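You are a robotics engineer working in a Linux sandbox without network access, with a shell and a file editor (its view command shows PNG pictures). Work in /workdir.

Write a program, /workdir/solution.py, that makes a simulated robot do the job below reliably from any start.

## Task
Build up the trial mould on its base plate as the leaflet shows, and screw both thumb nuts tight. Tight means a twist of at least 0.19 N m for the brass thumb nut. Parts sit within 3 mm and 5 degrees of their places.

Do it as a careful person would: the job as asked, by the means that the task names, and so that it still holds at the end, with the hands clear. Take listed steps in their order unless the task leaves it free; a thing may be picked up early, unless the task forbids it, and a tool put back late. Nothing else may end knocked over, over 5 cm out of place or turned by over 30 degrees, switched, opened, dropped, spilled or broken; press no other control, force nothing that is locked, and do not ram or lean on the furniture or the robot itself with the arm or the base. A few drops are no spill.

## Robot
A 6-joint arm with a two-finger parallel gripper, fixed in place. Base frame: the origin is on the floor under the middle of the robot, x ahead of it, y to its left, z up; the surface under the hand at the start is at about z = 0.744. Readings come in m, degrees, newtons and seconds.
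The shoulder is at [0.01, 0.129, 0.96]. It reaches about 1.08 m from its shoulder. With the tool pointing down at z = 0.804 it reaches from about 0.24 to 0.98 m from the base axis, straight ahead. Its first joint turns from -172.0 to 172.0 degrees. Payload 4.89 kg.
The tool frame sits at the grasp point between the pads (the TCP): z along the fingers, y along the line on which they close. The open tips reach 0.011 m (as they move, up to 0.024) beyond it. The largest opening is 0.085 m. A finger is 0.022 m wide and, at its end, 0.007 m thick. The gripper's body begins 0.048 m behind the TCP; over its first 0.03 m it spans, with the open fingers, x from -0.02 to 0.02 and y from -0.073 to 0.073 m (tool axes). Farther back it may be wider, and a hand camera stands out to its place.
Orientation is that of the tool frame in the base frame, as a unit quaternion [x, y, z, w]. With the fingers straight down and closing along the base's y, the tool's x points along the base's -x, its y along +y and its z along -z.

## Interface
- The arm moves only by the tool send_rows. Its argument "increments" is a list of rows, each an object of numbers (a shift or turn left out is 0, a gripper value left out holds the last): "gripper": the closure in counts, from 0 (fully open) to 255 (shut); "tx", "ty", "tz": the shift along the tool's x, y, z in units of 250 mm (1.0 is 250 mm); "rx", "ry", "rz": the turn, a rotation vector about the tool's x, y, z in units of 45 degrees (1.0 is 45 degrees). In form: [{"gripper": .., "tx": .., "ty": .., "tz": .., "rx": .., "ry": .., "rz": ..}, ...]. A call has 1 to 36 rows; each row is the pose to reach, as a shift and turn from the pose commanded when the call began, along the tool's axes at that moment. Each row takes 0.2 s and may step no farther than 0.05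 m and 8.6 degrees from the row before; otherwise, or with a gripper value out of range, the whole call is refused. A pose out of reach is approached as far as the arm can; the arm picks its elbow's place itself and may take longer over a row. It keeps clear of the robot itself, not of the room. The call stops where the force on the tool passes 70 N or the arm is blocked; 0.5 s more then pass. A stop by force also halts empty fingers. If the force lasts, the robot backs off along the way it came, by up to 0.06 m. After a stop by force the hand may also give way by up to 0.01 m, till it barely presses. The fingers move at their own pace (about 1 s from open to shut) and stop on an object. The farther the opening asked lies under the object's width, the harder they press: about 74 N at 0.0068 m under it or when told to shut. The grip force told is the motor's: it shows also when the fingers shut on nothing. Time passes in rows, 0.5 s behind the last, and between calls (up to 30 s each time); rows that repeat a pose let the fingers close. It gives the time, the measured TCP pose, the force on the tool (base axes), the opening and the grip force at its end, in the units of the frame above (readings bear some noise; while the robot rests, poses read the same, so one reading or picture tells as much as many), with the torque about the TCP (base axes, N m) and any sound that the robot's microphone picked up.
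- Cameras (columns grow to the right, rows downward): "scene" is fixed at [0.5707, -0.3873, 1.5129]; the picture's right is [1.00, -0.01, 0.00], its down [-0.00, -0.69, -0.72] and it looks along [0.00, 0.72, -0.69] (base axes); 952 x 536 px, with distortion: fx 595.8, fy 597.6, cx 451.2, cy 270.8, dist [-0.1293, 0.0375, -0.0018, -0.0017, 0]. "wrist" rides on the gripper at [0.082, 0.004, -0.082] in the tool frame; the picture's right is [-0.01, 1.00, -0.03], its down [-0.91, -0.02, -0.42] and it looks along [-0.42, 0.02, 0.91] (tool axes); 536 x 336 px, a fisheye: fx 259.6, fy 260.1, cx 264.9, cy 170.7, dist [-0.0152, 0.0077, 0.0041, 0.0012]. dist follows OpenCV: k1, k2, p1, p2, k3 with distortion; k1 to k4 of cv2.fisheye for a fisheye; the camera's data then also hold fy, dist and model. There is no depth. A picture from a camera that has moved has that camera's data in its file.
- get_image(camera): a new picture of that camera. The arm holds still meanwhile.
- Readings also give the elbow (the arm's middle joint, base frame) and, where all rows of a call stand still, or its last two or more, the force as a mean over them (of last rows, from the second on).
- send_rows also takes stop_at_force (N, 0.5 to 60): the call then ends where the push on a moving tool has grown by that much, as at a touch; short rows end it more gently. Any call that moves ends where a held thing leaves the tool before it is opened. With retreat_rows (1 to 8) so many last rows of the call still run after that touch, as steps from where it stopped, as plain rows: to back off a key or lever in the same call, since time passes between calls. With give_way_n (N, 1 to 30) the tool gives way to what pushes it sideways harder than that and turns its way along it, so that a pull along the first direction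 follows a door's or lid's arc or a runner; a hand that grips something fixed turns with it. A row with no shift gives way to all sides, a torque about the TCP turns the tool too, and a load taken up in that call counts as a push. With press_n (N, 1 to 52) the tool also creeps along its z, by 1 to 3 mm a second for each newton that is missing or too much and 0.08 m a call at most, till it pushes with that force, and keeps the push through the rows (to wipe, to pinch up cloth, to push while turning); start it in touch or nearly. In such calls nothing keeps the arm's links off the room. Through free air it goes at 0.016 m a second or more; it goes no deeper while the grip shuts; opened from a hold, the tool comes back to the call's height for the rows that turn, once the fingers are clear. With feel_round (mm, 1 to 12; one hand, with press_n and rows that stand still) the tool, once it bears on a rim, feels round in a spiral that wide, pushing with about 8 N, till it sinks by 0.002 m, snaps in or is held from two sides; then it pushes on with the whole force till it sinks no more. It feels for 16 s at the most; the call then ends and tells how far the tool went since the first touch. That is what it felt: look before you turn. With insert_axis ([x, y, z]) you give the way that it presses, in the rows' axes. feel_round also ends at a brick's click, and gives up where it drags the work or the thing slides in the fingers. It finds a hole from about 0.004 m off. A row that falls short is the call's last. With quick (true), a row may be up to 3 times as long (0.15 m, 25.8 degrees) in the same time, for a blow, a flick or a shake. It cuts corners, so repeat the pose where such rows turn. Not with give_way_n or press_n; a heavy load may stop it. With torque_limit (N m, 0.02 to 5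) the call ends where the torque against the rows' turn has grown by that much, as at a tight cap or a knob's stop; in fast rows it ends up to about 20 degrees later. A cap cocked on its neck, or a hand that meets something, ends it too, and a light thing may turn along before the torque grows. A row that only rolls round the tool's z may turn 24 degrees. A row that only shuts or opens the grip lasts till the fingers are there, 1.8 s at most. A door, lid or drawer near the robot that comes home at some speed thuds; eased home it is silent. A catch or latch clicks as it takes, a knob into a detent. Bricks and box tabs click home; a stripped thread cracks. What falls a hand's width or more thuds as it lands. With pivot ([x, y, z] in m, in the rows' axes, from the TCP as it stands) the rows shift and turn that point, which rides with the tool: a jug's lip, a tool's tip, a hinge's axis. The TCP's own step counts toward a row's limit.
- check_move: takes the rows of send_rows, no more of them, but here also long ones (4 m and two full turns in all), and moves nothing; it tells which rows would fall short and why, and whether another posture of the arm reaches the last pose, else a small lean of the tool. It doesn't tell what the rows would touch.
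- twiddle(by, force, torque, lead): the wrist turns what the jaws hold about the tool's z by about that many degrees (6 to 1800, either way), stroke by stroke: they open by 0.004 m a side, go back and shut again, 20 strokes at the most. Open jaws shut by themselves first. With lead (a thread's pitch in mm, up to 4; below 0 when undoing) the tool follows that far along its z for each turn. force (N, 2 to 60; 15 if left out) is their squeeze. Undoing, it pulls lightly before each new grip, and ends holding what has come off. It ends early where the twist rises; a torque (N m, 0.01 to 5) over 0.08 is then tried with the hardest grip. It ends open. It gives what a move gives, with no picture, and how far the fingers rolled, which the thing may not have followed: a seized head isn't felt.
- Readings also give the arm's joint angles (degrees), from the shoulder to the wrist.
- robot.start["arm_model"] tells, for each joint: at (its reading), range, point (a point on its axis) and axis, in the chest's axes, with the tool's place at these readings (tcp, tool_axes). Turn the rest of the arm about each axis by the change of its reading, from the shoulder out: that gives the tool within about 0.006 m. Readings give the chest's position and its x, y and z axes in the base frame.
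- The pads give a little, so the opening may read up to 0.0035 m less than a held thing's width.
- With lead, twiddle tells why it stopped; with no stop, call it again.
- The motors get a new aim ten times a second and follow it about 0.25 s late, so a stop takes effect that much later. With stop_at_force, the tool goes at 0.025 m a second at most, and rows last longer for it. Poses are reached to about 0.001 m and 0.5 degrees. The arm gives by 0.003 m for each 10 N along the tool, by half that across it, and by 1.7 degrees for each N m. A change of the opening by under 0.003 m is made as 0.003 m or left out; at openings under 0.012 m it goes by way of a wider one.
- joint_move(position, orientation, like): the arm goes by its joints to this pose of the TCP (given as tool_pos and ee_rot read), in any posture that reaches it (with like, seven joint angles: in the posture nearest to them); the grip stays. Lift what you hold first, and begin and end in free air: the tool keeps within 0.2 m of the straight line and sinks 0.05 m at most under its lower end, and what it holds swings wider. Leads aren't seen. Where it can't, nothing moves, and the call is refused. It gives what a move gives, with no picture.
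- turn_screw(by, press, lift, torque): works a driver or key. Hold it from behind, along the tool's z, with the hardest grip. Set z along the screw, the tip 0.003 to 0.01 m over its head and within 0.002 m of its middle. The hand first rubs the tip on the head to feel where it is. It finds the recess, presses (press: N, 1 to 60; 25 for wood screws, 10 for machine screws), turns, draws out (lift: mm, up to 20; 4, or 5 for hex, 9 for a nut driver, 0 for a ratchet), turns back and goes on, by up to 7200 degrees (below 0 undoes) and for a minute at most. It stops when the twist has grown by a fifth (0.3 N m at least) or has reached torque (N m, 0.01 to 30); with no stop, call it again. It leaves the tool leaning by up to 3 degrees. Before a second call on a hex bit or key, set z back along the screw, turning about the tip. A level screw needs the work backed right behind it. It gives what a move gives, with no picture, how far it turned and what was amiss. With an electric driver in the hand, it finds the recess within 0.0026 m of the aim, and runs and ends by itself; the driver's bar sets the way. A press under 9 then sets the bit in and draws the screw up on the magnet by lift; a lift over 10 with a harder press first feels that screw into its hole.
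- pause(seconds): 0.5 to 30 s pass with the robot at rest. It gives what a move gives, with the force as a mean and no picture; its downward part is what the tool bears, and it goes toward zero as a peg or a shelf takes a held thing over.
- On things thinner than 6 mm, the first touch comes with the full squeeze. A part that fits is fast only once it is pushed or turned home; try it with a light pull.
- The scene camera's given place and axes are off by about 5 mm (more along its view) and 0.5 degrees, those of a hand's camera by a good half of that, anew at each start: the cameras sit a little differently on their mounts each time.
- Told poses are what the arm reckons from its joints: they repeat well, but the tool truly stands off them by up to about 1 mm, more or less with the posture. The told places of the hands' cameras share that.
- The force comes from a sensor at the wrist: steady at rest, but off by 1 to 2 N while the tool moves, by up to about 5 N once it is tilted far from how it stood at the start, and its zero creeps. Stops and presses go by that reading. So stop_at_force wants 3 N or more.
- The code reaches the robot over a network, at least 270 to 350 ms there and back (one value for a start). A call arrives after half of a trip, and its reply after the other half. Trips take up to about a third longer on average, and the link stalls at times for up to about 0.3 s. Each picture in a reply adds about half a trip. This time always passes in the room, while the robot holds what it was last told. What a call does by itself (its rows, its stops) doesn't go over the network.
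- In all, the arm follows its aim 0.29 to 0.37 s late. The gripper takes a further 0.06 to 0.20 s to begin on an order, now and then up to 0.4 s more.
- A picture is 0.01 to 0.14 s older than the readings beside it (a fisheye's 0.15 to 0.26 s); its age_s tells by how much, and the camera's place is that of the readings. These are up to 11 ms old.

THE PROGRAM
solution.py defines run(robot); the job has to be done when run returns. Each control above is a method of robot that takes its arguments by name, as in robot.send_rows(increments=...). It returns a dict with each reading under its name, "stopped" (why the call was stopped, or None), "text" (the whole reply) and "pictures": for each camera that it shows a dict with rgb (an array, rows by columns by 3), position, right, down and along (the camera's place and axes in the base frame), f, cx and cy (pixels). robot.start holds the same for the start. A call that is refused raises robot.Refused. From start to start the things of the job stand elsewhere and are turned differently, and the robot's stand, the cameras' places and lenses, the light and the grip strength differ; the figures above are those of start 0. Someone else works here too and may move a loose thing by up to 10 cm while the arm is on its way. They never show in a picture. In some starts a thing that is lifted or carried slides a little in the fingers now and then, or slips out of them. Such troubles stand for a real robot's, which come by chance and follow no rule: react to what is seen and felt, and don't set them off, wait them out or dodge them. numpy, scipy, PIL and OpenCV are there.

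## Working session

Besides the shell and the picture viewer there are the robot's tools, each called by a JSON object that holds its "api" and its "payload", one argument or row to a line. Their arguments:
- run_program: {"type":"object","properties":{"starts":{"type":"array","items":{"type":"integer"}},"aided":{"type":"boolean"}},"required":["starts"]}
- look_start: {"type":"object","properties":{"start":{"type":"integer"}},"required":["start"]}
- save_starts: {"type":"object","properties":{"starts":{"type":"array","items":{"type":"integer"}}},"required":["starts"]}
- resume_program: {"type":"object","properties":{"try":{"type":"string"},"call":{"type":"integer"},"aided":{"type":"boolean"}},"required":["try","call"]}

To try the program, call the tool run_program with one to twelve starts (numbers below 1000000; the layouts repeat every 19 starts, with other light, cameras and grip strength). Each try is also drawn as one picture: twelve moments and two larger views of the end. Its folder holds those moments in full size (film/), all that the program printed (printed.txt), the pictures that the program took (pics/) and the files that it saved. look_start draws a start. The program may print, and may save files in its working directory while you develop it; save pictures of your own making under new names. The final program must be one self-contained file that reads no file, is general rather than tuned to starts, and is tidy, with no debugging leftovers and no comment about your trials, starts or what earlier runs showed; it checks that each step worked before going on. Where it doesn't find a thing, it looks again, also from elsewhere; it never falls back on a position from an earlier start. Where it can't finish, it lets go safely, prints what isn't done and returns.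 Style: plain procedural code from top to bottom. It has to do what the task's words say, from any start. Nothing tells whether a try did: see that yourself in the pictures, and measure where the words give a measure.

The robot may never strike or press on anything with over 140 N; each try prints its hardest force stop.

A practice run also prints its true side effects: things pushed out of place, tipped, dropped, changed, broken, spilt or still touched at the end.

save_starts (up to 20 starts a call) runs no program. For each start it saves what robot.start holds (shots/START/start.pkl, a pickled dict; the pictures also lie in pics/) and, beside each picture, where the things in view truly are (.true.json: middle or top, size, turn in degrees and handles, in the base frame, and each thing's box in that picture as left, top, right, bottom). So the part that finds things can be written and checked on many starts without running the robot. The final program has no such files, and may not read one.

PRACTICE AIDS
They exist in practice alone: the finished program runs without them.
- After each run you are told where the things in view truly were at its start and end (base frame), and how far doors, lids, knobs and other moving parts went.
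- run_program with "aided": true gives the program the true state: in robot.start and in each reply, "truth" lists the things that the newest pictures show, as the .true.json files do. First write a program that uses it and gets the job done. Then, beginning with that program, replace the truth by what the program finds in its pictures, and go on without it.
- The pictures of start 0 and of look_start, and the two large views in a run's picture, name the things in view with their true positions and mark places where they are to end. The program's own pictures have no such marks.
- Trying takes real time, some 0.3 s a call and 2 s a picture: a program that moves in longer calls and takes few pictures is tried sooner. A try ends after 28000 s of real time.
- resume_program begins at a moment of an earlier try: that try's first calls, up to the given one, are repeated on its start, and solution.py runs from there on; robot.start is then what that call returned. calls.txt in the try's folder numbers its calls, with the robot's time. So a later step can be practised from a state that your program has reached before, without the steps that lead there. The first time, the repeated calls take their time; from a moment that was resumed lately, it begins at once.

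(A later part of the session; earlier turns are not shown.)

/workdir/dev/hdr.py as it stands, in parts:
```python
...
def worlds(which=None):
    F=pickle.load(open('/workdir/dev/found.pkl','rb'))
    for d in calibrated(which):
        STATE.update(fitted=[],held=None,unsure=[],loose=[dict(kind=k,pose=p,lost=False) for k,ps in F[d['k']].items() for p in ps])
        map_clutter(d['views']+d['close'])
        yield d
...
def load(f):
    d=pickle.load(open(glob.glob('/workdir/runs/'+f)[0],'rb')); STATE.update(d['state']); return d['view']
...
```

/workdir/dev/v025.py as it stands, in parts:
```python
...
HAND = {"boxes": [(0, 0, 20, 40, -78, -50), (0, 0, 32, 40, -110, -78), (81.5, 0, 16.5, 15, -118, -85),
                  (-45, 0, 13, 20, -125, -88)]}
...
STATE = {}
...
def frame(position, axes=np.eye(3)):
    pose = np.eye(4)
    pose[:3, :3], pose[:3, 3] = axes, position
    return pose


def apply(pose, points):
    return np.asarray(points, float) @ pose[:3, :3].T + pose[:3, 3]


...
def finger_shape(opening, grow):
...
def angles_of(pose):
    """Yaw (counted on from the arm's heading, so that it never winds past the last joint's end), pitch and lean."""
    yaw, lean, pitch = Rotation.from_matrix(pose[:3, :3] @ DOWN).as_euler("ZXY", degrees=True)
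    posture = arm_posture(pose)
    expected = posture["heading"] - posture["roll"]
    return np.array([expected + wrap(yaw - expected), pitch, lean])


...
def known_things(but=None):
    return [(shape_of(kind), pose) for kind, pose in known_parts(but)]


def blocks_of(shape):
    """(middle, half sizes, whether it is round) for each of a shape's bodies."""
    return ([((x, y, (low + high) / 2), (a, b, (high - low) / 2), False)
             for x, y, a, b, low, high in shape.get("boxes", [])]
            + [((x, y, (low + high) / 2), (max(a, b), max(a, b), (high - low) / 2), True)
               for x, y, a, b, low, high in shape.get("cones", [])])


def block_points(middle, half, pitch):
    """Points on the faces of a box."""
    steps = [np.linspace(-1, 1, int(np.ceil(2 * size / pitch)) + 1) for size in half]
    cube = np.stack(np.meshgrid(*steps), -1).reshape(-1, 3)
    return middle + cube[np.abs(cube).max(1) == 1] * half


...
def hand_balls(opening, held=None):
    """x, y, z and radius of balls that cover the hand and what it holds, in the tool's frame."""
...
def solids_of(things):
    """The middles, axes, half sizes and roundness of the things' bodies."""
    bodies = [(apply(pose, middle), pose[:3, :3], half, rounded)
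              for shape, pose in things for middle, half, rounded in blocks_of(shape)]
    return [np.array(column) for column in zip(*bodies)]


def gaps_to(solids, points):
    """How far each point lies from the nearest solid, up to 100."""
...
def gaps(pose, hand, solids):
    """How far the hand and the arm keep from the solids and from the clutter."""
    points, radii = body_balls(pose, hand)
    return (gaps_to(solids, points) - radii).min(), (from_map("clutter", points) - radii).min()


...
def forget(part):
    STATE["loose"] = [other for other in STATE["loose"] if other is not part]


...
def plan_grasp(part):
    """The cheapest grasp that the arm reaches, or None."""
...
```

```bash
cd /workdir; cat > dev/timeline.py <<'E'
import glob,json,sys,numpy as np
run=sys.argv[1]; t0=float(sys.argv[2]); t1=float(sys.argv[3])
calls=[l.split() for l in open(run+'/calls.txt')]
fs=sorted(glob.glob(run+'/pics/*.json'),key=lambda f:(int(f.split('/')[-1].split('_')[0])))[2:]
k=0; line=[]; last=0
for c in calls:
    t=float(c[1])
    if c[3]=='get_image':
        d=json.load(open(fs[k])); 
        R=np.column_stack([d['right'],d['down'],d['along']]); Rt=np.array([[-0.01,1,-0.03],[-0.91,-0.02,-0.42],[-0.42,0.02,0.91]]).T
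        T=R@Rt.T; tcp=np.array(d['position'])-T@[0.082,0.004,-0.082]
        if t0<=t<=t1: print(' '.join(line),'| %s t=%.0f'%(c[0],t),fs[k].split('/')[-1][:-5],(1000*tcp).round().astype(int))
        line=[]; k+=1
    elif c[3]!='pause': line.append('%s%.1f'%('' if c[3]=='send_rows' else c[3],t-last))
    last=t
E
python3 dev/timeline.py runs/025_start208 100 900
```

```text
4.3 | 44 t=104 057_wrist [461 616 909]
4.3 | 47 t=110 061_wrist [457 554 910]
3.5 | 50 t=115 064_wrist [473 583 906]
3.5 | 53 t=120 068_wrist [473 583 800]
1.3 6.6 | 57 t=130 073_wrist [474 586 906]
3.5 | 60 t=135 076_wrist [474 586 800]
16.8 8.0 | 64 t=162 083_wrist [702 266 822]
3.5 | 67 t=167 086_wrist [703 266 769]
2.1 1.7 7.6 | 72 t=180 092_wrist [434 615 863]
1.6 1.7 1.9 1.7 4.2 1.5 1.6 | 81 t=196 103_wrist [434 615 822]
1.8 6.5 | 85 t=206 108_wrist [572 243 821]
3.5 | 88 t=212 111_wrist [572 244 769]
2.2 1.8 6.7 | 93 t=224 117_wrist [513 552 899]
2.9 | 96 t=229 121_wrist [580 562 939]
3.8 | 99 t=234 124_wrist [536 486 939]
4.1 | 102 t=240 128_wrist [448 527 938]
3.9 | 105 t=246 131_wrist [478 611 938]
6.7 | 108 t=254 135_wrist [490 554 898]
4.2 | 111 t=260 138_wrist [496 524 860]
4.6 | 114 t=266 142_wrist [519 532 842]
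4.2 | 117 t=272 145_wrist [527 545 898]
10.5 | 120 t=284 149_wrist [502 534 837]
1.8 1.1 1.3 5.4 | 126 t=296 155_wrist [498 606 953]
3.7 | 129 t=301 159_wrist [437 542 953]
4.1 | 132 t=307 162_wrist [500 468 953]
3.8 | 135 t=312 165_wrist [572 520 954]
7.2 | 138 t=321 169_wrist [524 544 879]
4.3 | 141 t=327 172_wrist [518 530 841]
4.4 | 144 t=333 175_wrist [494 525 860]
4.0 | 147 t=339 179_wrist [493 557 897]
7.9 | 150 t=349 182_wrist [504 536 838]
1.8 1.1 3.8 | 155 t=357 188_wrist [464 592 954]
4.0 | 158 t=363 191_wrist [443 506 953]
4.1 | 161 t=369 194_wrist [536 475 954]
3.9 | 164 t=374 197_wrist [571 557 954]
6.9 | 167 t=383 201_wrist [521 553 897]
4.5 | 170 t=389 204_wrist [519 539 841]
4.4 | 173 t=395 208_wrist [502 521 860]
3.8 | 176 t=401 211_wrist [486 541 878]
13.7 2.0 | 180 t=418 216_wrist [499 535 837]
1.9 1.2 1.3 1.8 | 186 t=426 222_wrist [509 548 863]
1.3 4.6 | 190 t=434 226_wrist [527 471 953]
4.1 | 193 t=439 230_wrist [439 515 953]
3.7 | 196 t=445 233_wrist [472 598 952]
6.6 | 199 t=453 236_wrist [485 548 898]
4.3 | 202 t=459 239_wrist [500 522 860]
4.5 | 205 t=465 243_wrist [519 536 841]
4.5 | 208 t=471 246_wrist [523 551 897]
10.2 | 211 t=483 249_wrist [508 546 839]
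3.4 | 214 t=489 253_wrist [508 546 786]
2.1 3.0 5.5 3.3 1.5 2.2 4.5 | 223 t=512 262_wrist [460 536 938]
3.9 | 226 t=518 266_wrist [419 458 938]
4.1 | 229 t=524 269_wrist [329 497 938]
3.9 | 232 t=530 272_wrist [357 582 938]
6.1 | 235 t=537 275_wrist [459 589 952]
3.7 | 238 t=543 278_wrist [446 501 953]
4.3 | 241 t=549 282_wrist [541 478 953]
3.9 | 244 t=554 285_wrist [569 563 954]
8.6 | 247 t=565 288_wrist [393 521 823]
3.7 | 250 t=570 291_wrist [346 573 938]
3.7 | 253 t=576 294_wrist [334 485 938]
4.2 | 256 t=582 298_wrist [430 465 939]
3.7 | 259 t=587 301_wrist [456 550 939]
10.0 | 262 t=599 304_wrist [330 553 822]
3.4 | 265 t=604 307_wrist [330 552 769]
2.1 1.6 5.4 | 270 t=615 313_wrist [514 553 863]
1.8 1.7 1.8 1.8 1.7 4.2 1.6 1.5 | 280 t=632 323_wrist [514 552 822]
1.5 6.5 | 284 t=642 327_wrist [309 840 822]
3.7 | 287 t=648 331_wrist [310 838 767]
2.1 1.7 6.2 | 292 t=660 336_wrist [472 584 863]
1.7 1.8 1.8 1.8 3.8 1.6 1.5 | 301 t=675 345_wrist [472 583 834]
5.7 | 304 t=683 349_wrist [747 436 897]
3.8 | 307 t=688 352_wrist [748 437 833]
2.1 2.0 5.8 | 312 t=700 357_wrist [465 608 872]
1.7 1.8 1.8 1.5 1.8 | 319 t=710 364_wrist [465 608 901]
5.2 | 322 t=717 367_wrist [724 461 896]
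4.0 | 325 t=723 371_wrist [724 461 834]
2.2 1.9 5.0 | 330 t=734 376_wrist [501 578 874]
1.7 1.8 1.8 1.6 1.6 | 337 t=744 383_wrist [501 579 902]
4.1 | 340 t=750 386_wrist [679 510 896]
4.0 | 343 t=755 389_wrist [679 510 833]
2.1 1.9 5.5 | 348 t=766 395_wrist [450 589 874]
1.6 1.9 1.5 1.7 | 354 t=775 401_wrist [450 589 901]
4.9 | 357 t=781 404_wrist [702 486 896]
3.8 | 360 t=787 407_wrist [702 486 833]
2.1 1.9 4.8 | 365 t=798 413_wrist [485 560 874]
1.8 1.7 1.7 1.7 1.9 1.6 1.7 | 374 t=811 422_wrist [485 560 901]
4.7 | 377 t=818 425_wrist [541 571 985]
3.9 | 380 t=823 428_wrist [472 515 985]
4.1 | 383 t=829 431_wrist [403 585 984]
3.8 | 386 t=835 434_wrist [463 652 984]
6.4 | 389 t=843 438_wrist [252 693 821]
3.6 | 392 t=848 441_wrist [252 694 766]
2.2 1.7 5.2 | 397 t=859 446_wrist [473 583 886]
1.7 4.5 1.3 1.5 | 403 t=870 452_wrist [472 583 844]
1.7 5.1 | 407 t=878 456_wrist [532 292 838]
3.9 | 410 t=884 459_wrist [532 291 778]
2.5 2.0 6.2 | 415 t=896 465_wrist [434 615 872]
```

```bash
cd /workdir; cat dev/show.py; python3 - <<'E'
import sys; sys.path.insert(0,'dev')
import cv2,numpy as np
ids='111 117 121 135 138 149 155 169 172 182 188 204 216 222 239 249 253 262 288 291'.split()
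ims=[]
for i in ids:
    im=cv2.imread(f'runs/025_start208/pics/{i}_wrist.png'); cv2.putText(im,i,(5,20),0,.7,(0,0,255),2); ims.append(im)
cv2.imwrite('v/k208a.png',np.vstack([np.hstack(ims[r*3:r*3+3]) for r in range(3)]))
cv2.imwrite('v/k208b.png',np.vstack([np.hstack(ims[9+r*3:9+r*3+3]) for r in range(3)]))
E
```

```text
import cv2, numpy as np, pickle, sys
def montage(ims, cols, out, sc=1.0, labels=None):
    ims=[cv2.resize(np.ascontiguousarray(i),None,fx=sc,fy=sc,interpolation=cv2.INTER_CUBIC if sc>1 else cv2.INTER_AREA) for i in ims]
    ims=[np.dstack([i]*3) if i.ndim==2 else i for i in ims]
    h=max(i.shape[0] for i in ims); w=max(i.shape[1] for i in ims)
    rows=(len(ims)+cols-1)//cols
    M=np.zeros((rows*h,cols*w,3),np.uint8)
    for k,i in enumerate(ims):
        M[k//cols*h:k//cols*h+i.shape[0],k%cols*w:k%cols*w+i.shape[1]]=np.clip(i,0,255)
        if labels: cv2.putText(M,str(labels[k]),(k%cols*w+3,k//cols*h+14),0,.45,(255,255,0),1)
    cv2.imwrite(out,M[...,::-1])
```

View /workdir/v/k208a.png

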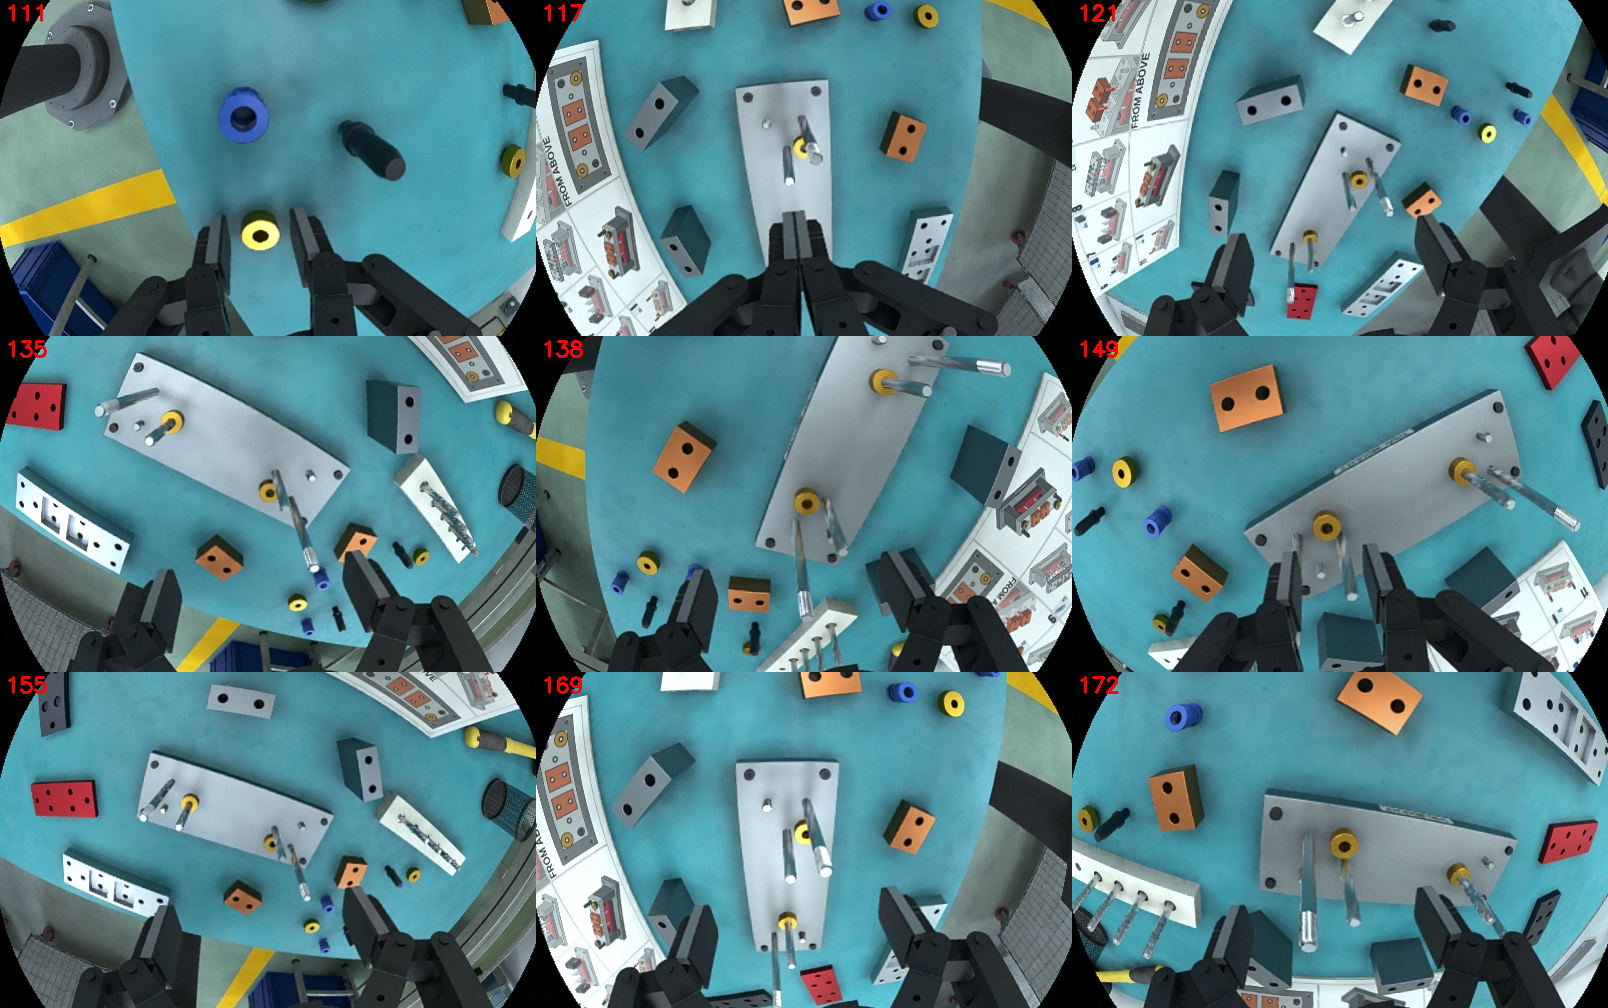

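View /workdir/v/k208b.png

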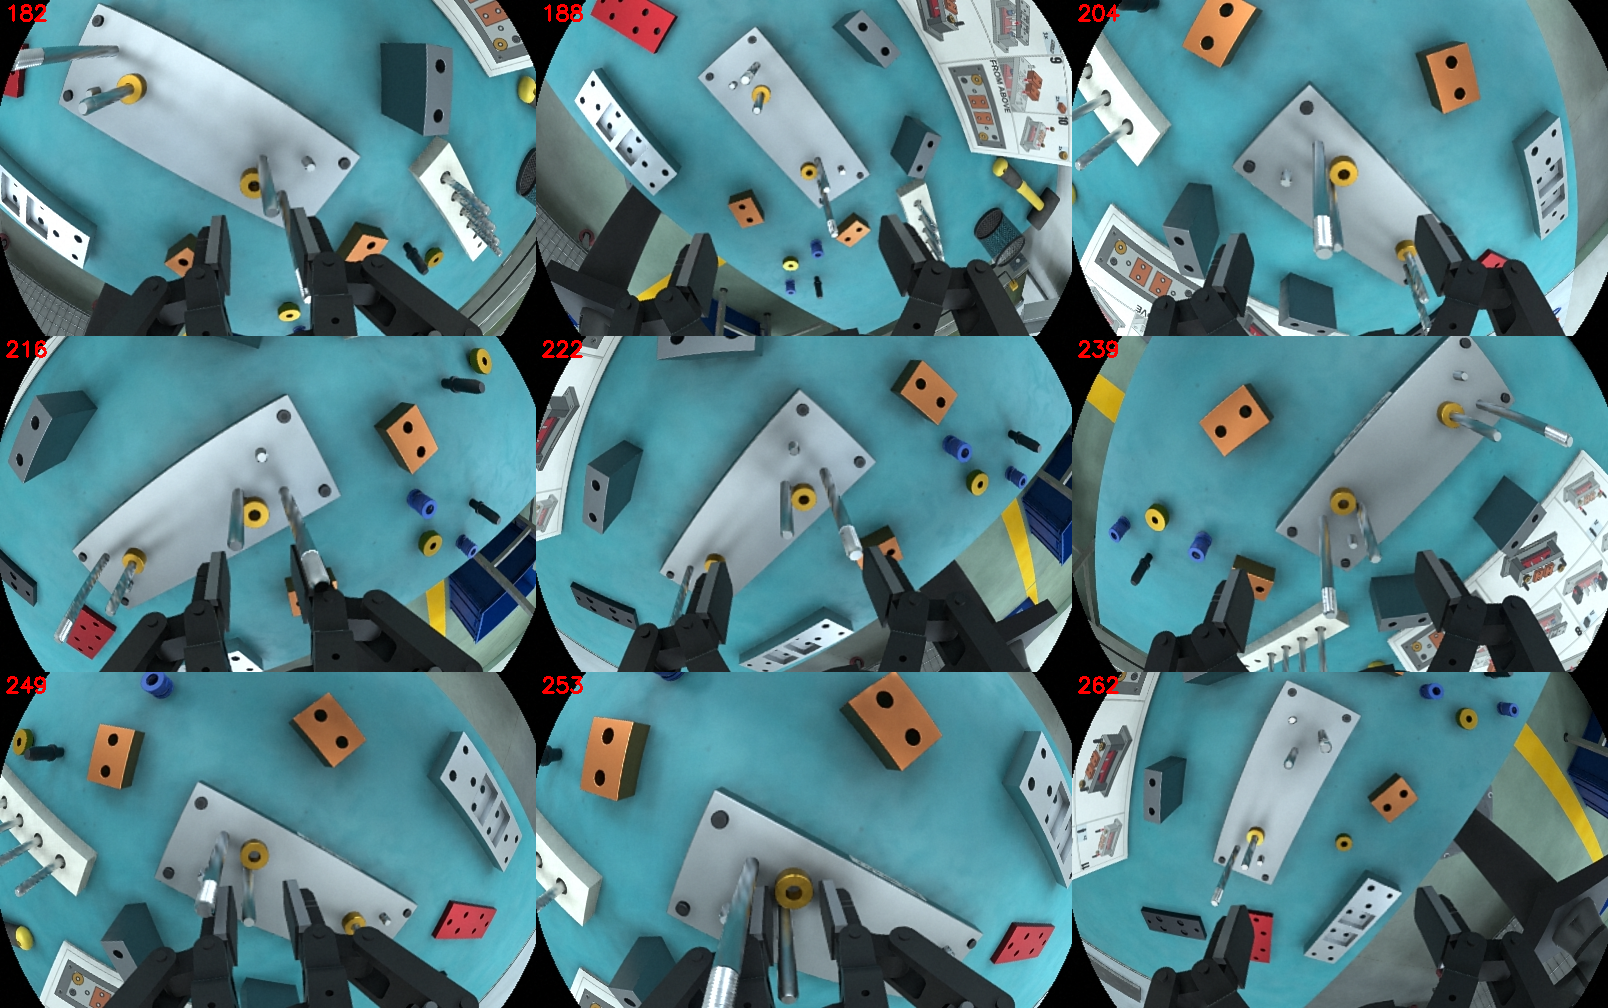

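```bash
cd /workdir; cat src/f_room.py
```

```text
# ---------------------------------------------------------------- keeping clear of things

def known_parts(but=None):
    """(kind, pose) of the base plate, of what has been fitted to it, and of the rack and the loose parts."""
    return ([("base", STATE["base"])] + [(kind, STATE["base"] @ seat) for kind, seat in STATE["fitted"]]
            + [(part["kind"], part["pose"]) for part in STATE["loose"] if part is not but and not part["lost"]])


def known_things(but=None):
    return [(shape_of(kind), pose) for kind, pose in known_parts(but)]


def blocks_of(shape):
    """(middle, half sizes, whether it is round) for each of a shape's bodies."""
    return ([((x, y, (low + high) / 2), (a, b, (high - low) / 2), False)
             for x, y, a, b, low, high in shape.get("boxes", [])]
            + [((x, y, (low + high) / 2), (max(a, b), max(a, b), (high - low) / 2), True)
               for x, y, a, b, low, high in shape.get("cones", [])])


def block_points(middle, half, pitch):
    """Points on the faces of a box."""
    steps = [np.linspace(-1, 1, int(np.ceil(2 * size / pitch)) + 1) for size in half]
    cube = np.stack(np.meshgrid(*steps), -1).reshape(-1, 3)
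    return middle + cube[np.abs(cube).max(1) == 1] * half


def silhouettes(view, things):
    mask = np.zeros(view["rgb"].shape[:2], np.uint8)
    for shape, pose in things:
        for middle, half, _ in blocks_of(shape):
            pixels = project(view, apply(pose, block_points(middle, half, 15)))
            pixels = pixels[norm(pixels - view["c"], axis=1) < 1.5 * view["f"][0]]
            if len(pixels):
                cv2.fillConvexPoly(mask, cv2.convexHull(np.round(pixels).astype(np.int32)), 1)
    return mask


def kit_mask(view):
    return cv2.dilate(silhouettes(view, known_things()), np.ones((7, 7)))


def distance_to(mask, pitch):
    return np.float32(pitch * ndimage.distance_transform_edt(~mask) if mask.any() else np.full(mask.shape, 500))


def carve(views, columns):
    """The points over a foot that may belong to its thing: no view shows the bench there, and not all the kit."""
    bare, strange = np.zeros((2, *columns.shape[:2]), bool)
    for view in views:
        pixels, bench = project(view, columns), (colour_map(view, "bench") > 0.5) & (clear_of_fingers(view) > 0)
        blur = 6 * view["f"][0] / norm(columns - camera_pose(view)[:3, 3], axis=2)
        bare |= sample(distance_to(~bench, 1), pixels) > blur
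        strange |= sample(distance_to(~bench & (kit_mask(view) == 0), 1), pixels) <= blur
    return strange & ~bare if views else ~bare


def map_clutter(views, side_views=()):
    """Maps the bench's top, and the room that is taken by things that aren't of the kit."""
    grid = plane_grid(STATE["base"][:2, 3], WORK_HALF, MAP_PITCH, STATE["bench"])
    bare, strange, seen = np.zeros((3, *grid.shape[:2]))
    for view in views:
        pixels, way = project(view, grid), camera_pose(view)[:3, 3] - grid
        bench, kit = sample(colour_map(view, "bench"), pixels), sample(kit_mask(view), pixels) > 0
        steepness = way[..., 2] / norm(way, axis=2)
        weight = (sample(clear_of_fingers(view), pixels) > 0.99) * steepness ** 6 * (1 - kit / 2)
        bare, strange, seen = bare + weight * bench, strange + weight * (1 - bench) * ~kit, seen + weight
    cells = np.argwhere(ndimage.binary_opening(bare > 0.7 * seen, iterations=6))
    corners = cv2.boxPoints(cv2.minAreaRect(cells[:, ::-1].astype(np.int32)))
    top = cv2.fillConvexPoly(np.zeros(seen.shape, np.uint8), np.round(corners).astype(np.int32), 1)
    inside = distance_to(top == 0, MAP_PITCH)
    feet = ndimage.binary_opening(ndimage.binary_closing((strange > 0.55 * seen) & (inside > 15)), np.ones((4, 4)))
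    heights = CLUTTER_HEIGHT * feet
    leaflet = distance_to(distance_to(~feet, MAP_PITCH) > 70, MAP_PITCH) < 105
    if leaflet.any():
        _, (wide, deep), turn = cv2.minAreaRect(grid[leaflet & feet][:, :2].astype(np.float32))
        back = rot("z", turn + 90 * (wide > deep))[:, 0]
        depth = (grid[leaflet & feet] - STATE["base"][:3, 3]) @ back
        heights[leaflet & feet] = np.minimum(25 + LEAFLET_SLOPE * (np.abs(depth) - np.abs(depth).min()), CLUTTER_HEIGHT)
    labels, count = ndimage.label(feet & ~leaflet)
    things = [grid[labels == label].mean(0) for label in range(1, count + 1)]
    levels = np.arange(0, CLUTTER_HEIGHT + 120, MAP_PITCH)
    taken = levels < heights[..., None]
    for spot, pair in side_views:
        foot = labels == 1 + np.argmin([norm(thing - spot) for thing in things] or [0])
        if foot.any():
            taken[foot] &= (levels < LOW_CLUTTER) | carve(pair, grid[foot][:, None] + levels[:, None] * [0, 0, 1])
    pieces = ndimage.label(taken, np.ones((3, 3, 3)))[0]
    STATE["map"] = {"corner": grid[0, 0], "edge": inside, "things": things,
                    "clutter": distance_to(np.isin(pieces, pieces[..., 0][feet]), MAP_PITCH)}


def from_map(layer, points):
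    """How far the points lie from the clutter, or inside the bench's edge."""
    values = STATE["map"][layer]
    cells = (np.asarray(points) - STATE["map"]["corner"]) / MAP_PITCH
    return ndimage.map_coordinates(values, cells.T[[1, 0, 2][:values.ndim]], order=1, mode="nearest")


def hand_balls(opening, held=None):
    """x, y, z and radius of balls that cover the hand and what it holds, in the tool's frame."""
    fingers = blocks_of(finger_shape(opening, 0))
    points = [block_points(middle, half, 8 if half[0] < 15 else 14) for middle, half, _ in fingers]
    points += [block_points(middle, half, 14) for middle, half, _ in blocks_of(HAND)]
    if held:
        blocks = blocks_of(shape_of(held["kind"]))
        points += [apply(held["pose"], block_points(middle, half, 14)) for middle, half, _ in blocks]
    points = np.concatenate(points)
    return np.vstack([np.column_stack([points, np.zeros(len(points))]), [(0, 0, z, 40) for z in (-140, -170, -200)]])


def body_balls(pose, hand):
    """The hand's balls at that tool pose, and more for the wrist and the forearm."""
    arm = arm_posture(pose)
    joints = [arm["hand"], arm["middle"], arm["hand"] + 40 * pose[:3, 2], arm["wrist"] - 30 * arm["side"]]
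    joints += [arm["wrist"] + t * (arm[end] - arm["wrist"]) for end in ("middle", "elbow") for t in (0.15, 0.3, 0.5)]
    return np.vstack([apply(pose, hand[:, :3]), joints]), np.append(hand[:, 3], np.full(len(joints), 48.0))


def solids_of(things):
    """The middles, axes, half sizes and roundness of the things' bodies."""
    bodies = [(apply(pose, middle), pose[:3, :3], half, rounded)
              for shape, pose in things for middle, half, rounded in blocks_of(shape)]
    return [np.array(column) for column in zip(*bodies)]


def gaps_to(solids, points):
    """How far each point lies from the nearest solid, up to 100."""
    outside = np.maximum(points.min(0) - solids[0], solids[0] - points.max(0)).max(1) - norm(solids[2], axis=1)
    middles, axes, halves, rounded = (column[outside < 100] for column in solids)
    off = np.abs((points - middles[:, None]) @ axes)
    off[rounded, :, 0], off[rounded, :, 1] = np.hypot(off[rounded, :, 0], off[rounded, :, 1]), 0
    return np.sqrt((np.maximum(off - halves[:, None], 0) ** 2 @ np.ones(3)).min(0, initial=100 ** 2))


def gaps(pose, hand, solids):
    """How far the hand and the arm keep from the solids and from the clutter."""
    points, radii = body_balls(pose, hand)
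    return (gaps_to(solids, points) - radii).min(), (from_map("clutter", points) - radii).min()


def travel(goal, opening=None, via=()):
    """Goes to the goal, as low as the things on the way allow. True if nothing stopped it."""
    solids, hand = solids_of(known_things()), hand_balls(max(STATE["opening"], opening or 0), STATE["held"])
    stations = [STATE["aim"], *via, goal]
    way = stations[:1] + [pose for a, b in zip(stations, stations[1:]) for pose in poses_between(a, b, 20.0)]

    def climb(poses):
        height, wanted = poses[0][2, 3], gaps(poses[0], hand, solids)[1] - 4
        for pose in poses:
            lowest = apply(at_height(pose, 0), hand[:, :3])[:, 2].min()
            height = max(height, STATE["bench"] + TRAVEL_HEIGHT - lowest)
            while height + lowest < STATE["bench"] + CLUTTER_HEIGHT + 25:
                to_things, to_clutter = gaps(within_reach(at_height(pose, height)), hand, solids)
                if to_things > 18 and to_clutter > min(wanted, 40):
                    break
                height += 12
            wanted += 3
            yield height

    heights = np.minimum(list(climb(way)), list(climb(way[::-1]))[::-1])
    rows = [way[0]]
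    for here, there, height in zip(way, way[1:], np.maximum(heights[:-1], heights[1:])):
        if abs(height - rows[-1][2, 3]) > 5:
            rows += poses_between(rows[-1], at_height(here, height), 30.0)
        rows.append(at_height(there, height))
    rows = [within_reach(pose) for pose in rows + rows[-1:] + poses_between(rows[-1], goal, 30.0) + [goal]]
    risen = next((i for i, pose in enumerate(rows) if pose[2, 3] > heights[0] - 6), 0)
    return send(rows[1:risen + 1]) and send(rows[risen + 1:], opening) if opening is not None else send(rows[1:])


def carry(goal):
    """Takes the held part to the goal by a way that passes over few other things."""
    held, start = STATE["held"], STATE["aim"]
    first, last = (np.append((pose @ held["pose"])[:2, 3], STATE["bench"] + 10) for pose in (start, goal))
    spots = plane_grid((first + last) / 2, norm(last - first) / 2 + 90, 30, first[2]).reshape(-1, 3)
    solids, size, costs = solids_of(known_things()), min(reach_of(held["kind"]), 45), 0.0
    for end in (first, last):
        points = np.linspace(end, spots, 24).reshape(-1, 3)
        room = np.minimum(from_map("clutter", points), from_map("edge", points)) - 90
        room = np.minimum(room, gaps_to(solids, points))
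        costs = costs + norm(spots - end, axis=1) * (0.3 + rises(room - size, 30, 0).reshape(24, -1).mean(0))
    for spot in spots[np.argsort(costs)[:10]]:
        share = norm(spot - first) / (norm(spot - first) + norm(spot - last) + 1e-6)
        axes = pointing(*((1 - share) * angles_of(start) + share * angles_of(goal)))
        via = at_height(frame(spot - axes @ held["pose"][:3, 3], axes), start[2, 3])
        if reachable(via):
            return travel(goal, via=[via])
    return travel(goal)
```

```bash
cd /workdir; cat src/i_grasp.py src/h_record.py
```

```text
# ---------------------------------------------------------------- planning how to take a part and where to put it

def tip_corners(width):
    return np.array([[x, y, tip_reach(width)] for x in (-11, 11) for y in (-width / 2 - 6, width / 2 + 6)])


def grasp_pose(spot, axes, width, floor):
    """The tool pose at which the pads meet at the spot, or as far over it as keeps their tips above the floor."""
    pose = frame(spot - axes[:, 2] * (tip_reach(width) - 9), axes)
    return at_height(pose, max(pose[2, 3], floor - (tip_corners(width) @ axes[2]).min()))


def closing_lines(kind, pose):
    """(line in the part's frame, width, whether it can be fitted when held so) for the ways to hold the part."""
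    half = blocks_of(shape_of(kind))[0][1]
    if not is_round(kind):
        lines = [(np.eye(3)[i], 2 * half[i], i == 1) for i in (0, 1)]
    else:
        level = np.degrees(np.arctan2(-pose[2, 0], pose[2, 1]))
        turns = range(0, 180, 10) if abs(pose[2, 2]) > 0.85 else (0, 20, -20)
        lines = [(rot("z", level + turn)[:, 0], 2 * half[0], True) for turn in turns]
    lines.append((np.eye(3)[2], height_of(kind), False))
    return [(side * line, width, fits) for line, width, fits in lines for side in (1, -1)
            if width < OPEN - 4 and abs(pose[2, :3] @ line) < 0.72]


def squared_up(kind, held, line):
    """A part's pose in the hand once the pads have centred it and turned it to lie flat against them."""
    pad, turn = np.array([0, 0, 13]), turning(held[:3, :3] @ line, [0, 1, 0])
    spin = np.degrees(np.arctan2(line[1], line[0])) - 90 if is_round(kind) else 0
    middle = (pad + turn @ (apply(held, middle_of(kind)) - pad)) * [1, 0, 1]
    return frame(middle, turn @ held[:3, :3] @ rot("z", spin)) @ frame(-middle_of(kind))


def way_down(kind, held, width, points):
    """How to set down a part that is held so, as upright as can be: a cost, the tool's pose and the part's pose."""
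    middle, best = middle_of(kind), (np.inf, None, None)
    half, tips = points.max(0) - middle, tip_corners(width) - apply(held, middle)
    for up in np.vstack([np.eye(3), -np.eye(3)]):
        x, y, z = held[:3, :3] @ up
        angles = np.degrees([np.arctan2(x, 1e-3 - z), np.arcsin(np.clip(y, -1, 1))])
        topples = np.degrees(np.arctan2(half[up == 0].min(), half @ np.abs(up)))
        for short in (0, 0.3, 0.6):  # the part may be let go by this share of the tilt at which it would topple
            pitch, lean = angles * max(0, 1 - short * topples / (norm(angles) + 1e-9))
            if -38 <= pitch <= 58 and abs(lean) <= 48:
                axes = pointing(0, pitch, lean)
                turned = axes @ held[:3, :3]
                height = max(((middle - points) @ turned[2]).max(), 1 - (tips @ axes[2]).min())
                quarter_turns = 1 - (abs(up[2]) if kind in EITHER_WAY_UP else up[2])
                cost = (TURN_OVER_COST * quarter_turns + 0.3 * np.hypot(pitch, lean)
                        + 60 * short + (2 + 100 / topples) * (height - half @ np.abs(up)))
                if cost < best[0]:
                    best = (cost, frame([0, 0, height] - axes @ apply(held, middle), axes),
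                            frame([0, 0, half @ np.abs(up)], turning(turned @ up, [0, 0, 1]) @ turned) @ frame(-middle))
    return best


def pad_overlap(tool, faces, width):
    """How far inside its edges the worse of the two pads meets the part's face."""
    on_pad = (faces - tool[:3, 3]) @ tool[:3, :3]
    return np.minimum(tip_reach(width) - on_pad[..., 2], 11 - np.abs(on_pad[..., 0])).max(1).min()


def grasps_across(part, line, width, plain):
    """(cost, spot, tool pose, how far the tool is tipped off the line) for grasps across one line of the part."""
    kind, pose = part["kind"], part["pose"]
    (middle, half, _), across = blocks_of(shape_of(kind))[0], pose[:3, :3] @ line
    yaw, slope = np.degrees([np.arctan2(-across[0], across[1]), np.arcsin(across[2])])
    centre, floor, along = apply(pose, middle), points_of(part)[:, 2].min() + 1.3, pose[:3, np.argmax(half)]
    if is_upright(pose):
        centre = apply(pose, [0, 0, STATE["scale"] * GRIP_HEIGHTS[kind]])
        floor = centre[2]
    if is_upright(pose) or max(half) < 2 * np.median(half) or abs(along @ across) > 0.5:
        along = rot("z", yaw)[:, 0]
    along = along * max(9, np.abs(along @ pose[:3, :3]) @ half)
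    extent = np.eye(3)[2] if is_round(kind) and not line[2] else 1 - np.abs(line)
    face = middle + block_points(0, half * extent + 0.01, 2.5)
    faces = apply(pose, [face + line * width / 2, face - line * width / 2])
    pitches = (0, 3, -3, 6, -6, 10, -10) if plain else (0, 7, -7, 15, -15, 22, -22, 29, -29, 36, -36, 44, 50, 56)
    shares = (0, 0.5, -0.5) if is_round(kind) and is_upright(pose) else (0, 0.3, -0.3, 0.6, -0.6, 0.85, -0.85)
    lifts, tips = (0,) if stands(part) else (0, 1.5, 5), (0, 12) if abs(slope) > 20.5 else (0,)
    for pitch, share, lift, tipped in product(pitches, (0,) if plain else shares, lifts, tips):
        spot, lean = centre + share * along, slope - np.sign(slope) * tipped
        tool = shifted(grasp_pose(spot, pointing(yaw, pitch, lean), width, floor + abs(lean) / 12), [0, 0, lift])
        overlap = pad_overlap(tool, faces, width)
        if overlap > 1.8:
            yield abs(pitch) + abs(lean) + 4 * tipped + 25 * abs(share) + 4 * max(0, 6 - overlap), spot, tool, tipped


def grasp_choices(part, plain):
    """The ways to take a part, or only the plain ones. A skewed hand turns the part as it shuts."""
    kind, pose = part["kind"], part["pose"]
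    points = apply(inv(pose), points_of(part))
    for line, width, fits in closing_lines(kind, pose):
        rigid = plain or abs(pose[2, :3] @ line) > 0.14 or is_round(kind) and abs(pose[2, 2]) > 0.85
        skews = (0,) if rigid else (0, 14, -14, 27, -27)
        for cost, spot, tool, tipped in grasps_across(part, line, width, plain):
            regrip = not (plain and fits and stands(part) and (kind != "thumb nut" or is_upright(-tool)))
            if regrip:
                cost += REGRIP_COST + way_down(kind, squared_up(kind, inv(tool) @ pose, line), width, points)[0]
            for skew in skews:
                askew = np.radians(abs(skew) + tipped)
                yield {"cost": cost + skew ** 2 / 5, "pose": frame(spot, rot("z", skew)) @ shifted(tool, -spot),
                       "line": line, "width": width, "span": width / np.cos(askew) + 22 * np.tan(askew),
                       "regrip": regrip}


def crowding(pose, hand, solids):
    """A cost that grows as the hand and the arm come near other things; infinite where they would touch a part."""
    if gaps_to(solids, apply(pose, hand[hand[:, 2] > 8, :3])).min() < 1:
        return np.inf
    points, radii = body_balls(pose, hand)
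    behind_fingers = (pose[:3, 3] - points) @ pose[:3, 2] > 30
    to_things, to_clutter = gaps(pose, hand, solids)
    to_things = min(to_things, (points[:, 2] - radii)[behind_fingers].min() - STATE["bench"] - 5)
    return 1.5 * max(0, 10 - to_things) ** 2 + 0.08 * max(0, 40 - to_clutter) ** 2 if to_things >= 1 else np.inf


def shuts_freely(grasp, solids):
    """Whether the pads meet nothing else on their way to the part."""
    pad = block_points([0, 0, tip_reach(grasp["width"]) - 20], [12, 0.01, 19], 3)
    pads = np.vstack([pad + [0, side * (grasp["width"] / 2 + 1.5), 0] for side in (-1, 1)])
    return gaps_to(solids, apply(grasp["pose"], pads)).min() > 0


def failures_like(part, pose):
    return sum(norm(turn_between(pose, failed)) < 25 for failed in part.get("failed", []))


def plan_grasp(part):
    """The cheapest grasp that the arm reaches, or None."""
    solids, itself = solids_of(known_things(but=part)), solids_of([(shape_of(part["kind"]), part["pose"])])
    best, hands = {"cost": np.inf}, {}
    for plain in (True, False):
        patience = 600
        for grasp in sorted(grasp_choices(part, plain), key=lambda choice: choice["cost"]):
            pose = grasp["pose"]
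            if grasp["cost"] >= best["cost"] or not patience:
                break
            if not (reachable(pose, REACH_SPARE + 3) and reachable(shifted(pose, [0, 0, 50]))):
                continue
            patience -= "pose" in best
            for play in (14, 7):
                opening = min(grasp["span"] + play, OPEN)
                if opening not in hands:
                    hands[opening] = hand_balls(opening)
                cost = grasp["cost"] + 14 - play + abs(arm_posture(pose)["roll"] - 60) / 100
                cost += RETRY_COST * failures_like(part, pose)
                cost += crowding(pose, hands[opening], solids) if cost < best["cost"] else 0
                if cost < best["cost"] and gaps(pose, hands[opening], itself)[0] > 1 and shuts_freely(grasp, solids):
                    best = dict(grasp, cost=cost, opening=opening)
        if best["cost"] < 2 * REGRIP_COST:
            break
    return best if "pose" in best else None


def plan_set_down():
    """The tool's and the part's poses at a place on the bench with room for the hand, now and for the next grasp."""
    held, solids = STATE["held"], solids_of(known_things())
    kind, points = held["kind"], surface_points(shape_of(held["kind"]), 5)
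    _, tool, resting = way_down(kind, held["pose"], held["opening"], points)
    size = norm(apply(resting, points)[:, :2], axis=1).max()
    spots = plane_grid(STATE["base"][:2, 3], 480, 20, STATE["bench"]).reshape(-1, 3)
    spots = spots[(from_map("edge", spots) > size + 40) & (from_map("clutter", spots) > size + 30)]
    ring = [rot("z", turn) @ [size / 2, 0, 5] for turn in range(0, 360, 45)]
    room = np.min([gaps_to(solids, spots + offset) for offset in ring], axis=0) - size / 2
    spare = np.array([arm_posture(frame(spot, DOWN))["spare"] for spot in spots])
    costs = (norm(spots - STATE["pose"][:3, 3], axis=1) / 20
             + np.maximum(45 - room, 0) + np.maximum(200 - spare, 0) / 20
             + np.maximum(140 - np.minimum(from_map("clutter", spots), from_map("edge", spots)), 0) / 4
             + 1000 * ((room < 8) | (spare < 40)))
    hand, choices = hand_balls(held["opening"] + 10), []
    for i, yaw in product(np.argsort(costs)[:120:2], range(0, 360, 30)):
        place = frame(spots[i], rot("z", yaw))
        pose, outward = place @ tool, rot("z", heading_to(spots[i]))[:, 0]
        if reachable(pose) and reachable(shifted(pose, [0, 0, 70])) and pose[:3, 2] @ outward > -0.55:
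            winding = abs(arm_posture(pose)["roll"] - arm_posture(STATE["pose"])["roll"])
            choices.append((costs[i] + winding / 40 + crowding(pose, hand, solids), place))
    choices.sort(key=lambda choice: choice[0])
    if abs(resting[2, 2]) < 0.5:
        nexts = [plan_grasp({"kind": kind, "pose": place @ resting}) or {"cost": np.inf} for _, place in choices[:40:8]]
        choices = [(cost + grasp["cost"], place) for (cost, place), grasp in zip(choices[:40:8], nexts)]
    place = min(choices, key=lambda choice: choice[0])[1]
    return place @ tool, place @ resting


# ---------------------------------------------------------------- keeping track of the parts

def add_part(kind, pose):
    STATE["loose"].append({"kind": kind, "pose": pose, "lost": False})
    return STATE["loose"][-1]


def loose_parts():
    return [part for part in STATE["loose"] if not part["lost"] and part["kind"] != "rack"]


def is_among(part, parts):
    return any(part is other for other in parts)


def forget(part):
    STATE["loose"] = [other for other in STATE["loose"] if other is not part]


def spot_of(part):
    return apply(part["pose"], middle_of(part["kind"]))


def points_of(part):
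    return apply(part["pose"], surface_points(shape_of(part["kind"]), 4 if is_round(part["kind"]) else 8))


def gap_between(part, things):
    return gaps_to(solids_of(things), points_of(part)).min()


def lose(part):
    """Notes that the part has to be looked for round the place where it last was."""
    part["lost"] = True
    STATE["unsure"].append(spot_of(part))


def empty_seats():
    """(kind, seat, height of its guides) of all that remains to be fitted, in the leaflet's order."""
    seats = [(kind, frame(STATE["scale"] * np.array([x, y, height])), STATE["scale"] * entry)
             for kind, places, height, entry in STEPS for x, y in places]
    return [item for item in seats if not any(np.allclose(item[1], seat) for _, seat in STATE["fitted"])]


def is_upright(pose):
    return pose[2, 2] > 0.9999


def rack_holding(part):
    """The rack, if the part stands in it."""
    for rack in STATE["loose"]:
        if rack["kind"] == "rack" and part["kind"] == "ejector pin" and is_upright(part["pose"]):
            if any(norm(seat[:3, 3] - part["pose"][:3, 3]) < 4 for seat in rack_seats(rack["pose"])):
                return rack
    return None


def stands(part):
    return is_upright(part["pose"]) and (abs(part["pose"][2, 3] - STATE["bench"]) < 3 or rack_holding(part) is not None)


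def place_at(part, pose):
    """Records a part's new pose; the rack takes its pins along."""
    for pin in [pin for pin in STATE["loose"] if rack_holding(pin) is part]:
        pin["pose"] = pose @ inv(part["pose"]) @ pin["pose"]
    part.update(pose=pose, lost=False)


def refit(part, views, height=0.0):
    """The part's pose, shifted and turned on the level to suit the views."""
    free = 0.5 if rack_holding(part) else 4
    turn = 0 if is_round(part["kind"]) and is_upright(part["pose"]) else 3
    return fit_pose(views, shape_of(part["kind"]), part["pose"], [free, free, height, 0, 0, turn],
                    (5, 3, 2, 2) if free > 1 else (2, 2), known_things(but=part))[0]


def shows(views, kind, pose, others):
    """How well the views show a part in that pose, from 0 to 1; None if too little of it would be in view."""
    matches = [m for m in (match_edges(view, shape_of(kind), pose, 2, others) for view in views) if m]
    return agreement(matches) if sum(m["weights"].sum() for m in matches) > 12 * len(views) else None


def sight(part, views, height=0.0):
    """Fits the part's pose to the views. False if the last of them doesn't show the part there."""
    rack = rack_holding(part)
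    if rack and not sight(rack, views):
        return False
    pose = refit(part, views, height)
    agreed = shows(views[-1:], part["kind"], pose, known_things(but=part))
    log('  sight', part['kind'], pose[:3, 3], pose[:3, 3] - part['pose'][:3, 3], 'agree %.2f' % (-1 if agreed is None else agreed))  #D
    if part['kind'] != 'rack': keep(views[-1], 'sight ' + part['kind'], [(shape_of(part['kind']), pose)])  #D
    if agreed is not None and agreed > SEEN:
        place_at(part, pose)
    return agreed is None or agreed > SEEN


def views_round(spot, distance):
    """Pictures of a spot from four sides, which differ a little each time."""
    views, hand, solids = [], hand_balls(OPEN), solids_of(known_things())
    turns = np.array([-125, -45, 45, 125]) + STATE["chance"].uniform(-20, 20)
    for turn in turns if arm_posture(STATE["aim"])["roll"] > 0 else turns[::-1]:
        pose = within_reach(viewing_pose(spot, distance, pointing(heading_to(spot) + turn, -5)))
        while min(gaps(pose, hand, solids)) < 25:
            pose = within_reach(shifted(pose, 20 * (np.eye(3)[2] - pose[:3, :3] @ STATE["mount"][:3, 2]) / 2))
        travel(pose, OPEN)
        views.append(look())
        keep(views[-1], 'round%d' % distance)  #D
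    return views


def find_lost(views, spot):
    """Records the lost parts that the views show round the spot, the plainest first, and gives a list of them."""
    found = []
    while True:
        finds = []
        for kind, part in {part["kind"]: part for part in lost_parts() if part["kind"] != "rack"}.items():
            guesses = [part["pose"]] + [STATE["base"] @ seat for other, seat, _ in empty_seats() if other == kind]
            guesses = [guess for guess in guesses if norm(guess[:3, 3] - spot) < 170]
            score, pose = find_stray(views, kind, spot, 170, guesses)
            if score > (SEEN if is_round(kind) and not is_upright(pose) else FOUND + 0.06):
                finds.append((score, pose, part))
        if not finds:
            return found
        _, pose, part = max(finds, key=lambda find: find[0])
        place_at(part, pose)
        found.append(part)


def check_loose(views, spot, but):
    """Counts the parts round the spot as lost that the views don't show where they were."""
    for part in STATE["loose"]:
        if not (part["lost"] or is_among(part, but)) and norm(spot_of(part) - spot) < 150 + reach_of(part["kind"]):
            pose = refit(part, views)
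            agreed = shows(views, part["kind"], pose, known_things(but=part))
            log('  record', part['kind'], agreed and '%.2f' % agreed, (pose - part['pose'])[:3, 3])  #D
            if agreed is not None and agreed < STILL_THERE:
                pose = find_rack(views, spot_of(part), 160) if part["kind"] == "rack" else None
            if pose is not None:
                place_at(part, pose)
            elif part["kind"] != "rack":
                part["lost"] = True


def check_fitted(views, spot):
    """Counts the fitted parts that nothing holds down as lost, if the views don't show them in their seats."""
    retained = any(kind == "retainer plate" for kind, _ in STATE["fitted"])
    free = ("core insert", "leader pin") if retained else ("ejector pin",)
    for kind, seat in STATE["fitted"]:
        place = STATE["base"] @ seat
        if kind in free and norm(place[:3, 3] - spot) < 200:
            agreed = shows(views, kind, place, known_things())
            log('  record fitted', kind, agreed and '%.2f' % agreed)  #D
            if agreed is not None and agreed < IN_SEAT:
                STATE["fitted"] = [item for item in STATE["fitted"] if item[1] is not seat]
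                add_part(kind, place)["lost"] = True


def look_over(spot):
    """Brings the record of the parts round a spot up to date."""
    STATE["unsure"] = [other for other in STATE["unsure"] if norm(other - spot) > 70]
    log('look over', apply(inv(STATE['base']), spot))  #D
    views = views_round(spot, 310)
    found = find_lost(views, spot)
    missing = len(lost_parts())
    check_loose(views, spot, found)
    check_fitted(views, spot)
    if len(lost_parts()) > missing:
        found += find_lost(views, spot)
    for part in found:
        if is_round(part["kind"]) and not stands(part) or norm(spot_of(part) - spot) > 120:
            close = views_round(spot_of(part), 170 + reach_of(part["kind"]))
            part["lost"] = True
            score, pose = find_stray(close, part["kind"], spot_of(part), 20 + reach_of(part["kind"]), [part["pose"]])
            if score > FOUND - 0.02:
                place_at(part, pose)


def odd_spots(views, kind):
    """The places on the bench that look most as if a part of that kind lay there."""
    grid = plane_grid(STATE["base"][:2, 3], WORK_HALF, HULL_PITCH, STATE["bench"])
    looks = [expected_look(view, known_parts()) for view in views]
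    filled = np.max([stray_volume(views, looks, kind, grid + [0, 0, z]) for z in (4, 10, 22)], axis=0) ** 3
    stands_out = cv2.GaussianBlur(filled, (0, 0), 1.5) - 0.7 * cv2.GaussianBlur(filled, (0, 0), 25)
    return [grid[top] for top in peaks(stands_out, 4, 81)]


def search_bench(kind):
    """Looks all over the bench for a lost part of that kind, then closely at whatever may be it and at the mould."""
    views = survey_views(STATE["base"], STATE["chance"].uniform(-50, 50))
    missing = len(lost_parts(kind))
    take_stock(views, SEARCH_HALF)
    for spot in odd_spots(views, kind) + [apply(STATE["base"], [0, 0, 40])]:
        if len(lost_parts(kind)) >= missing:
            look_over(spot)
```

```bash
cd /workdir; cat > dev/t30.py <<'E'
exec(open('/workdir/dev/hdr.py').read())
def fine(opening):
    pts=np.concatenate([block_points(m,h,2.5) for m,h,_ in blocks_of(finger_shape(opening,0))+blocks_of(HAND)])
    return pts
for d in worlds([18]):
    s=STATE['scale']
    cols=[p for p in STATE['loose'] if p['kind']=='stop collar']
    forget(cols[0]); STATE['fitted'].append(('stop collar',frame([-52*s,0,0])))
    for xy in [(60,-12),(63,-14),(66,-4),(58,-16)]:
        part=cols[1]; part['pose']=STATE['base']@frame([xy[0]*s,xy[1]*s,0]); part['failed']=[]
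        solids=solids_of(known_things(but=part))
        for k in range(5):
            t=time.time(); g=plan_grasp(part)
            if not g: print('none'); break
            print(xy,k,angles_of(g['pose']).round(),'cost %.0f'%g['cost'],'coarse gap %.1f'%gaps(g['pose'],hand_balls(g['opening']),solids)[0],'fine gap %.1f'%gaps_to(solids,apply(g['pose'],fine(g['opening']))).min(),'%.1fs'%(time.time()-t))
            part['failed'].append(g['pose'])
print(len(hand_balls(30)),len(fine(30)))
E
python3 dev/t30.py
```

```text
(60, -12) 0 [-69.   3.  -0.] cost 127 coarse gap 2.9 fine gap 0.0 2.5s
(60, -12) 1 [111.  -3.   0.] cost 127 coarse gap 2.9 fine gap 0.0 2.3s
(60, -12) 2 [-69.   3.  -0.] cost 277 coarse gap 2.9 fine gap 0.0 2.4s
(60, -12) 3 [111.  -3.   0.] cost 277 coarse gap 2.9 fine gap 0.0 2.4s
(60, -12) 4 [-69.   3.  -0.] cost 427 coarse gap 2.9 fine gap 0.0 2.9s
(63, -14) 0 [-69.   0.  -0.] cost 138 coarse gap 2.2 fine gap 0.0 2.4s
(63, -14) 1 [111.   0.   0.] cost 139 coarse gap 2.2 fine gap 0.0 2.3s
(63, -14) 2 [-39.   0.  -0.] cost 170 coarse gap 1.2 fine gap 0.0 2.5s
(63, -14) 3 [141.   0.   0.] cost 171 coarse gap 1.2 fine gap 0.0 2.5s
(63, -14) 4 [-69.   0.  -0.] cost 288 coarse gap 2.2 fine gap 0.0 2.6s
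(66, -4) 0 [-99.   0.   0.] cost 149 coarse gap 2.3 fine gap 0.0 2.3s
(66, -4) 1 [81.  0. -0.] cost 149 coarse gap 2.3 fine gap 0.0 2.5s
(66, -4) 2 [-39.  -7.  -0.] cost 153 coarse gap 2.2 fine gap 2.2 2.6s
(66, -4) 3 [141.   7.   0.] cost 154 coarse gap 2.2 fine gap 2.2 2.7s
(66, -4) 4 [-99.   0.   0.] cost 299 coarse gap 2.3 fine gap 0.0 2.9s
(58, -16) 0 [-59.   0.  -0.] cost 161 coarse gap 1.7 fine gap 0.0 2.9s
(58, -16) 1 [121.   0.   0.] cost 162 coarse gap 1.7 fine gap 0.0 3.0s
(58, -16) 2 [-99.   0.   0.] cost 182 coarse gap 1.2 fine gap 0.0 3.1s
(58, -16) 3 [81.  0. -0.] cost 183 coarse gap 1.2 fine gap 0.0 3.2s
(58, -16) 4 [-59.   0.  -0.] cost 311 coarse gap 1.7 fine gap 0.0 3.4s
1141 17774
```

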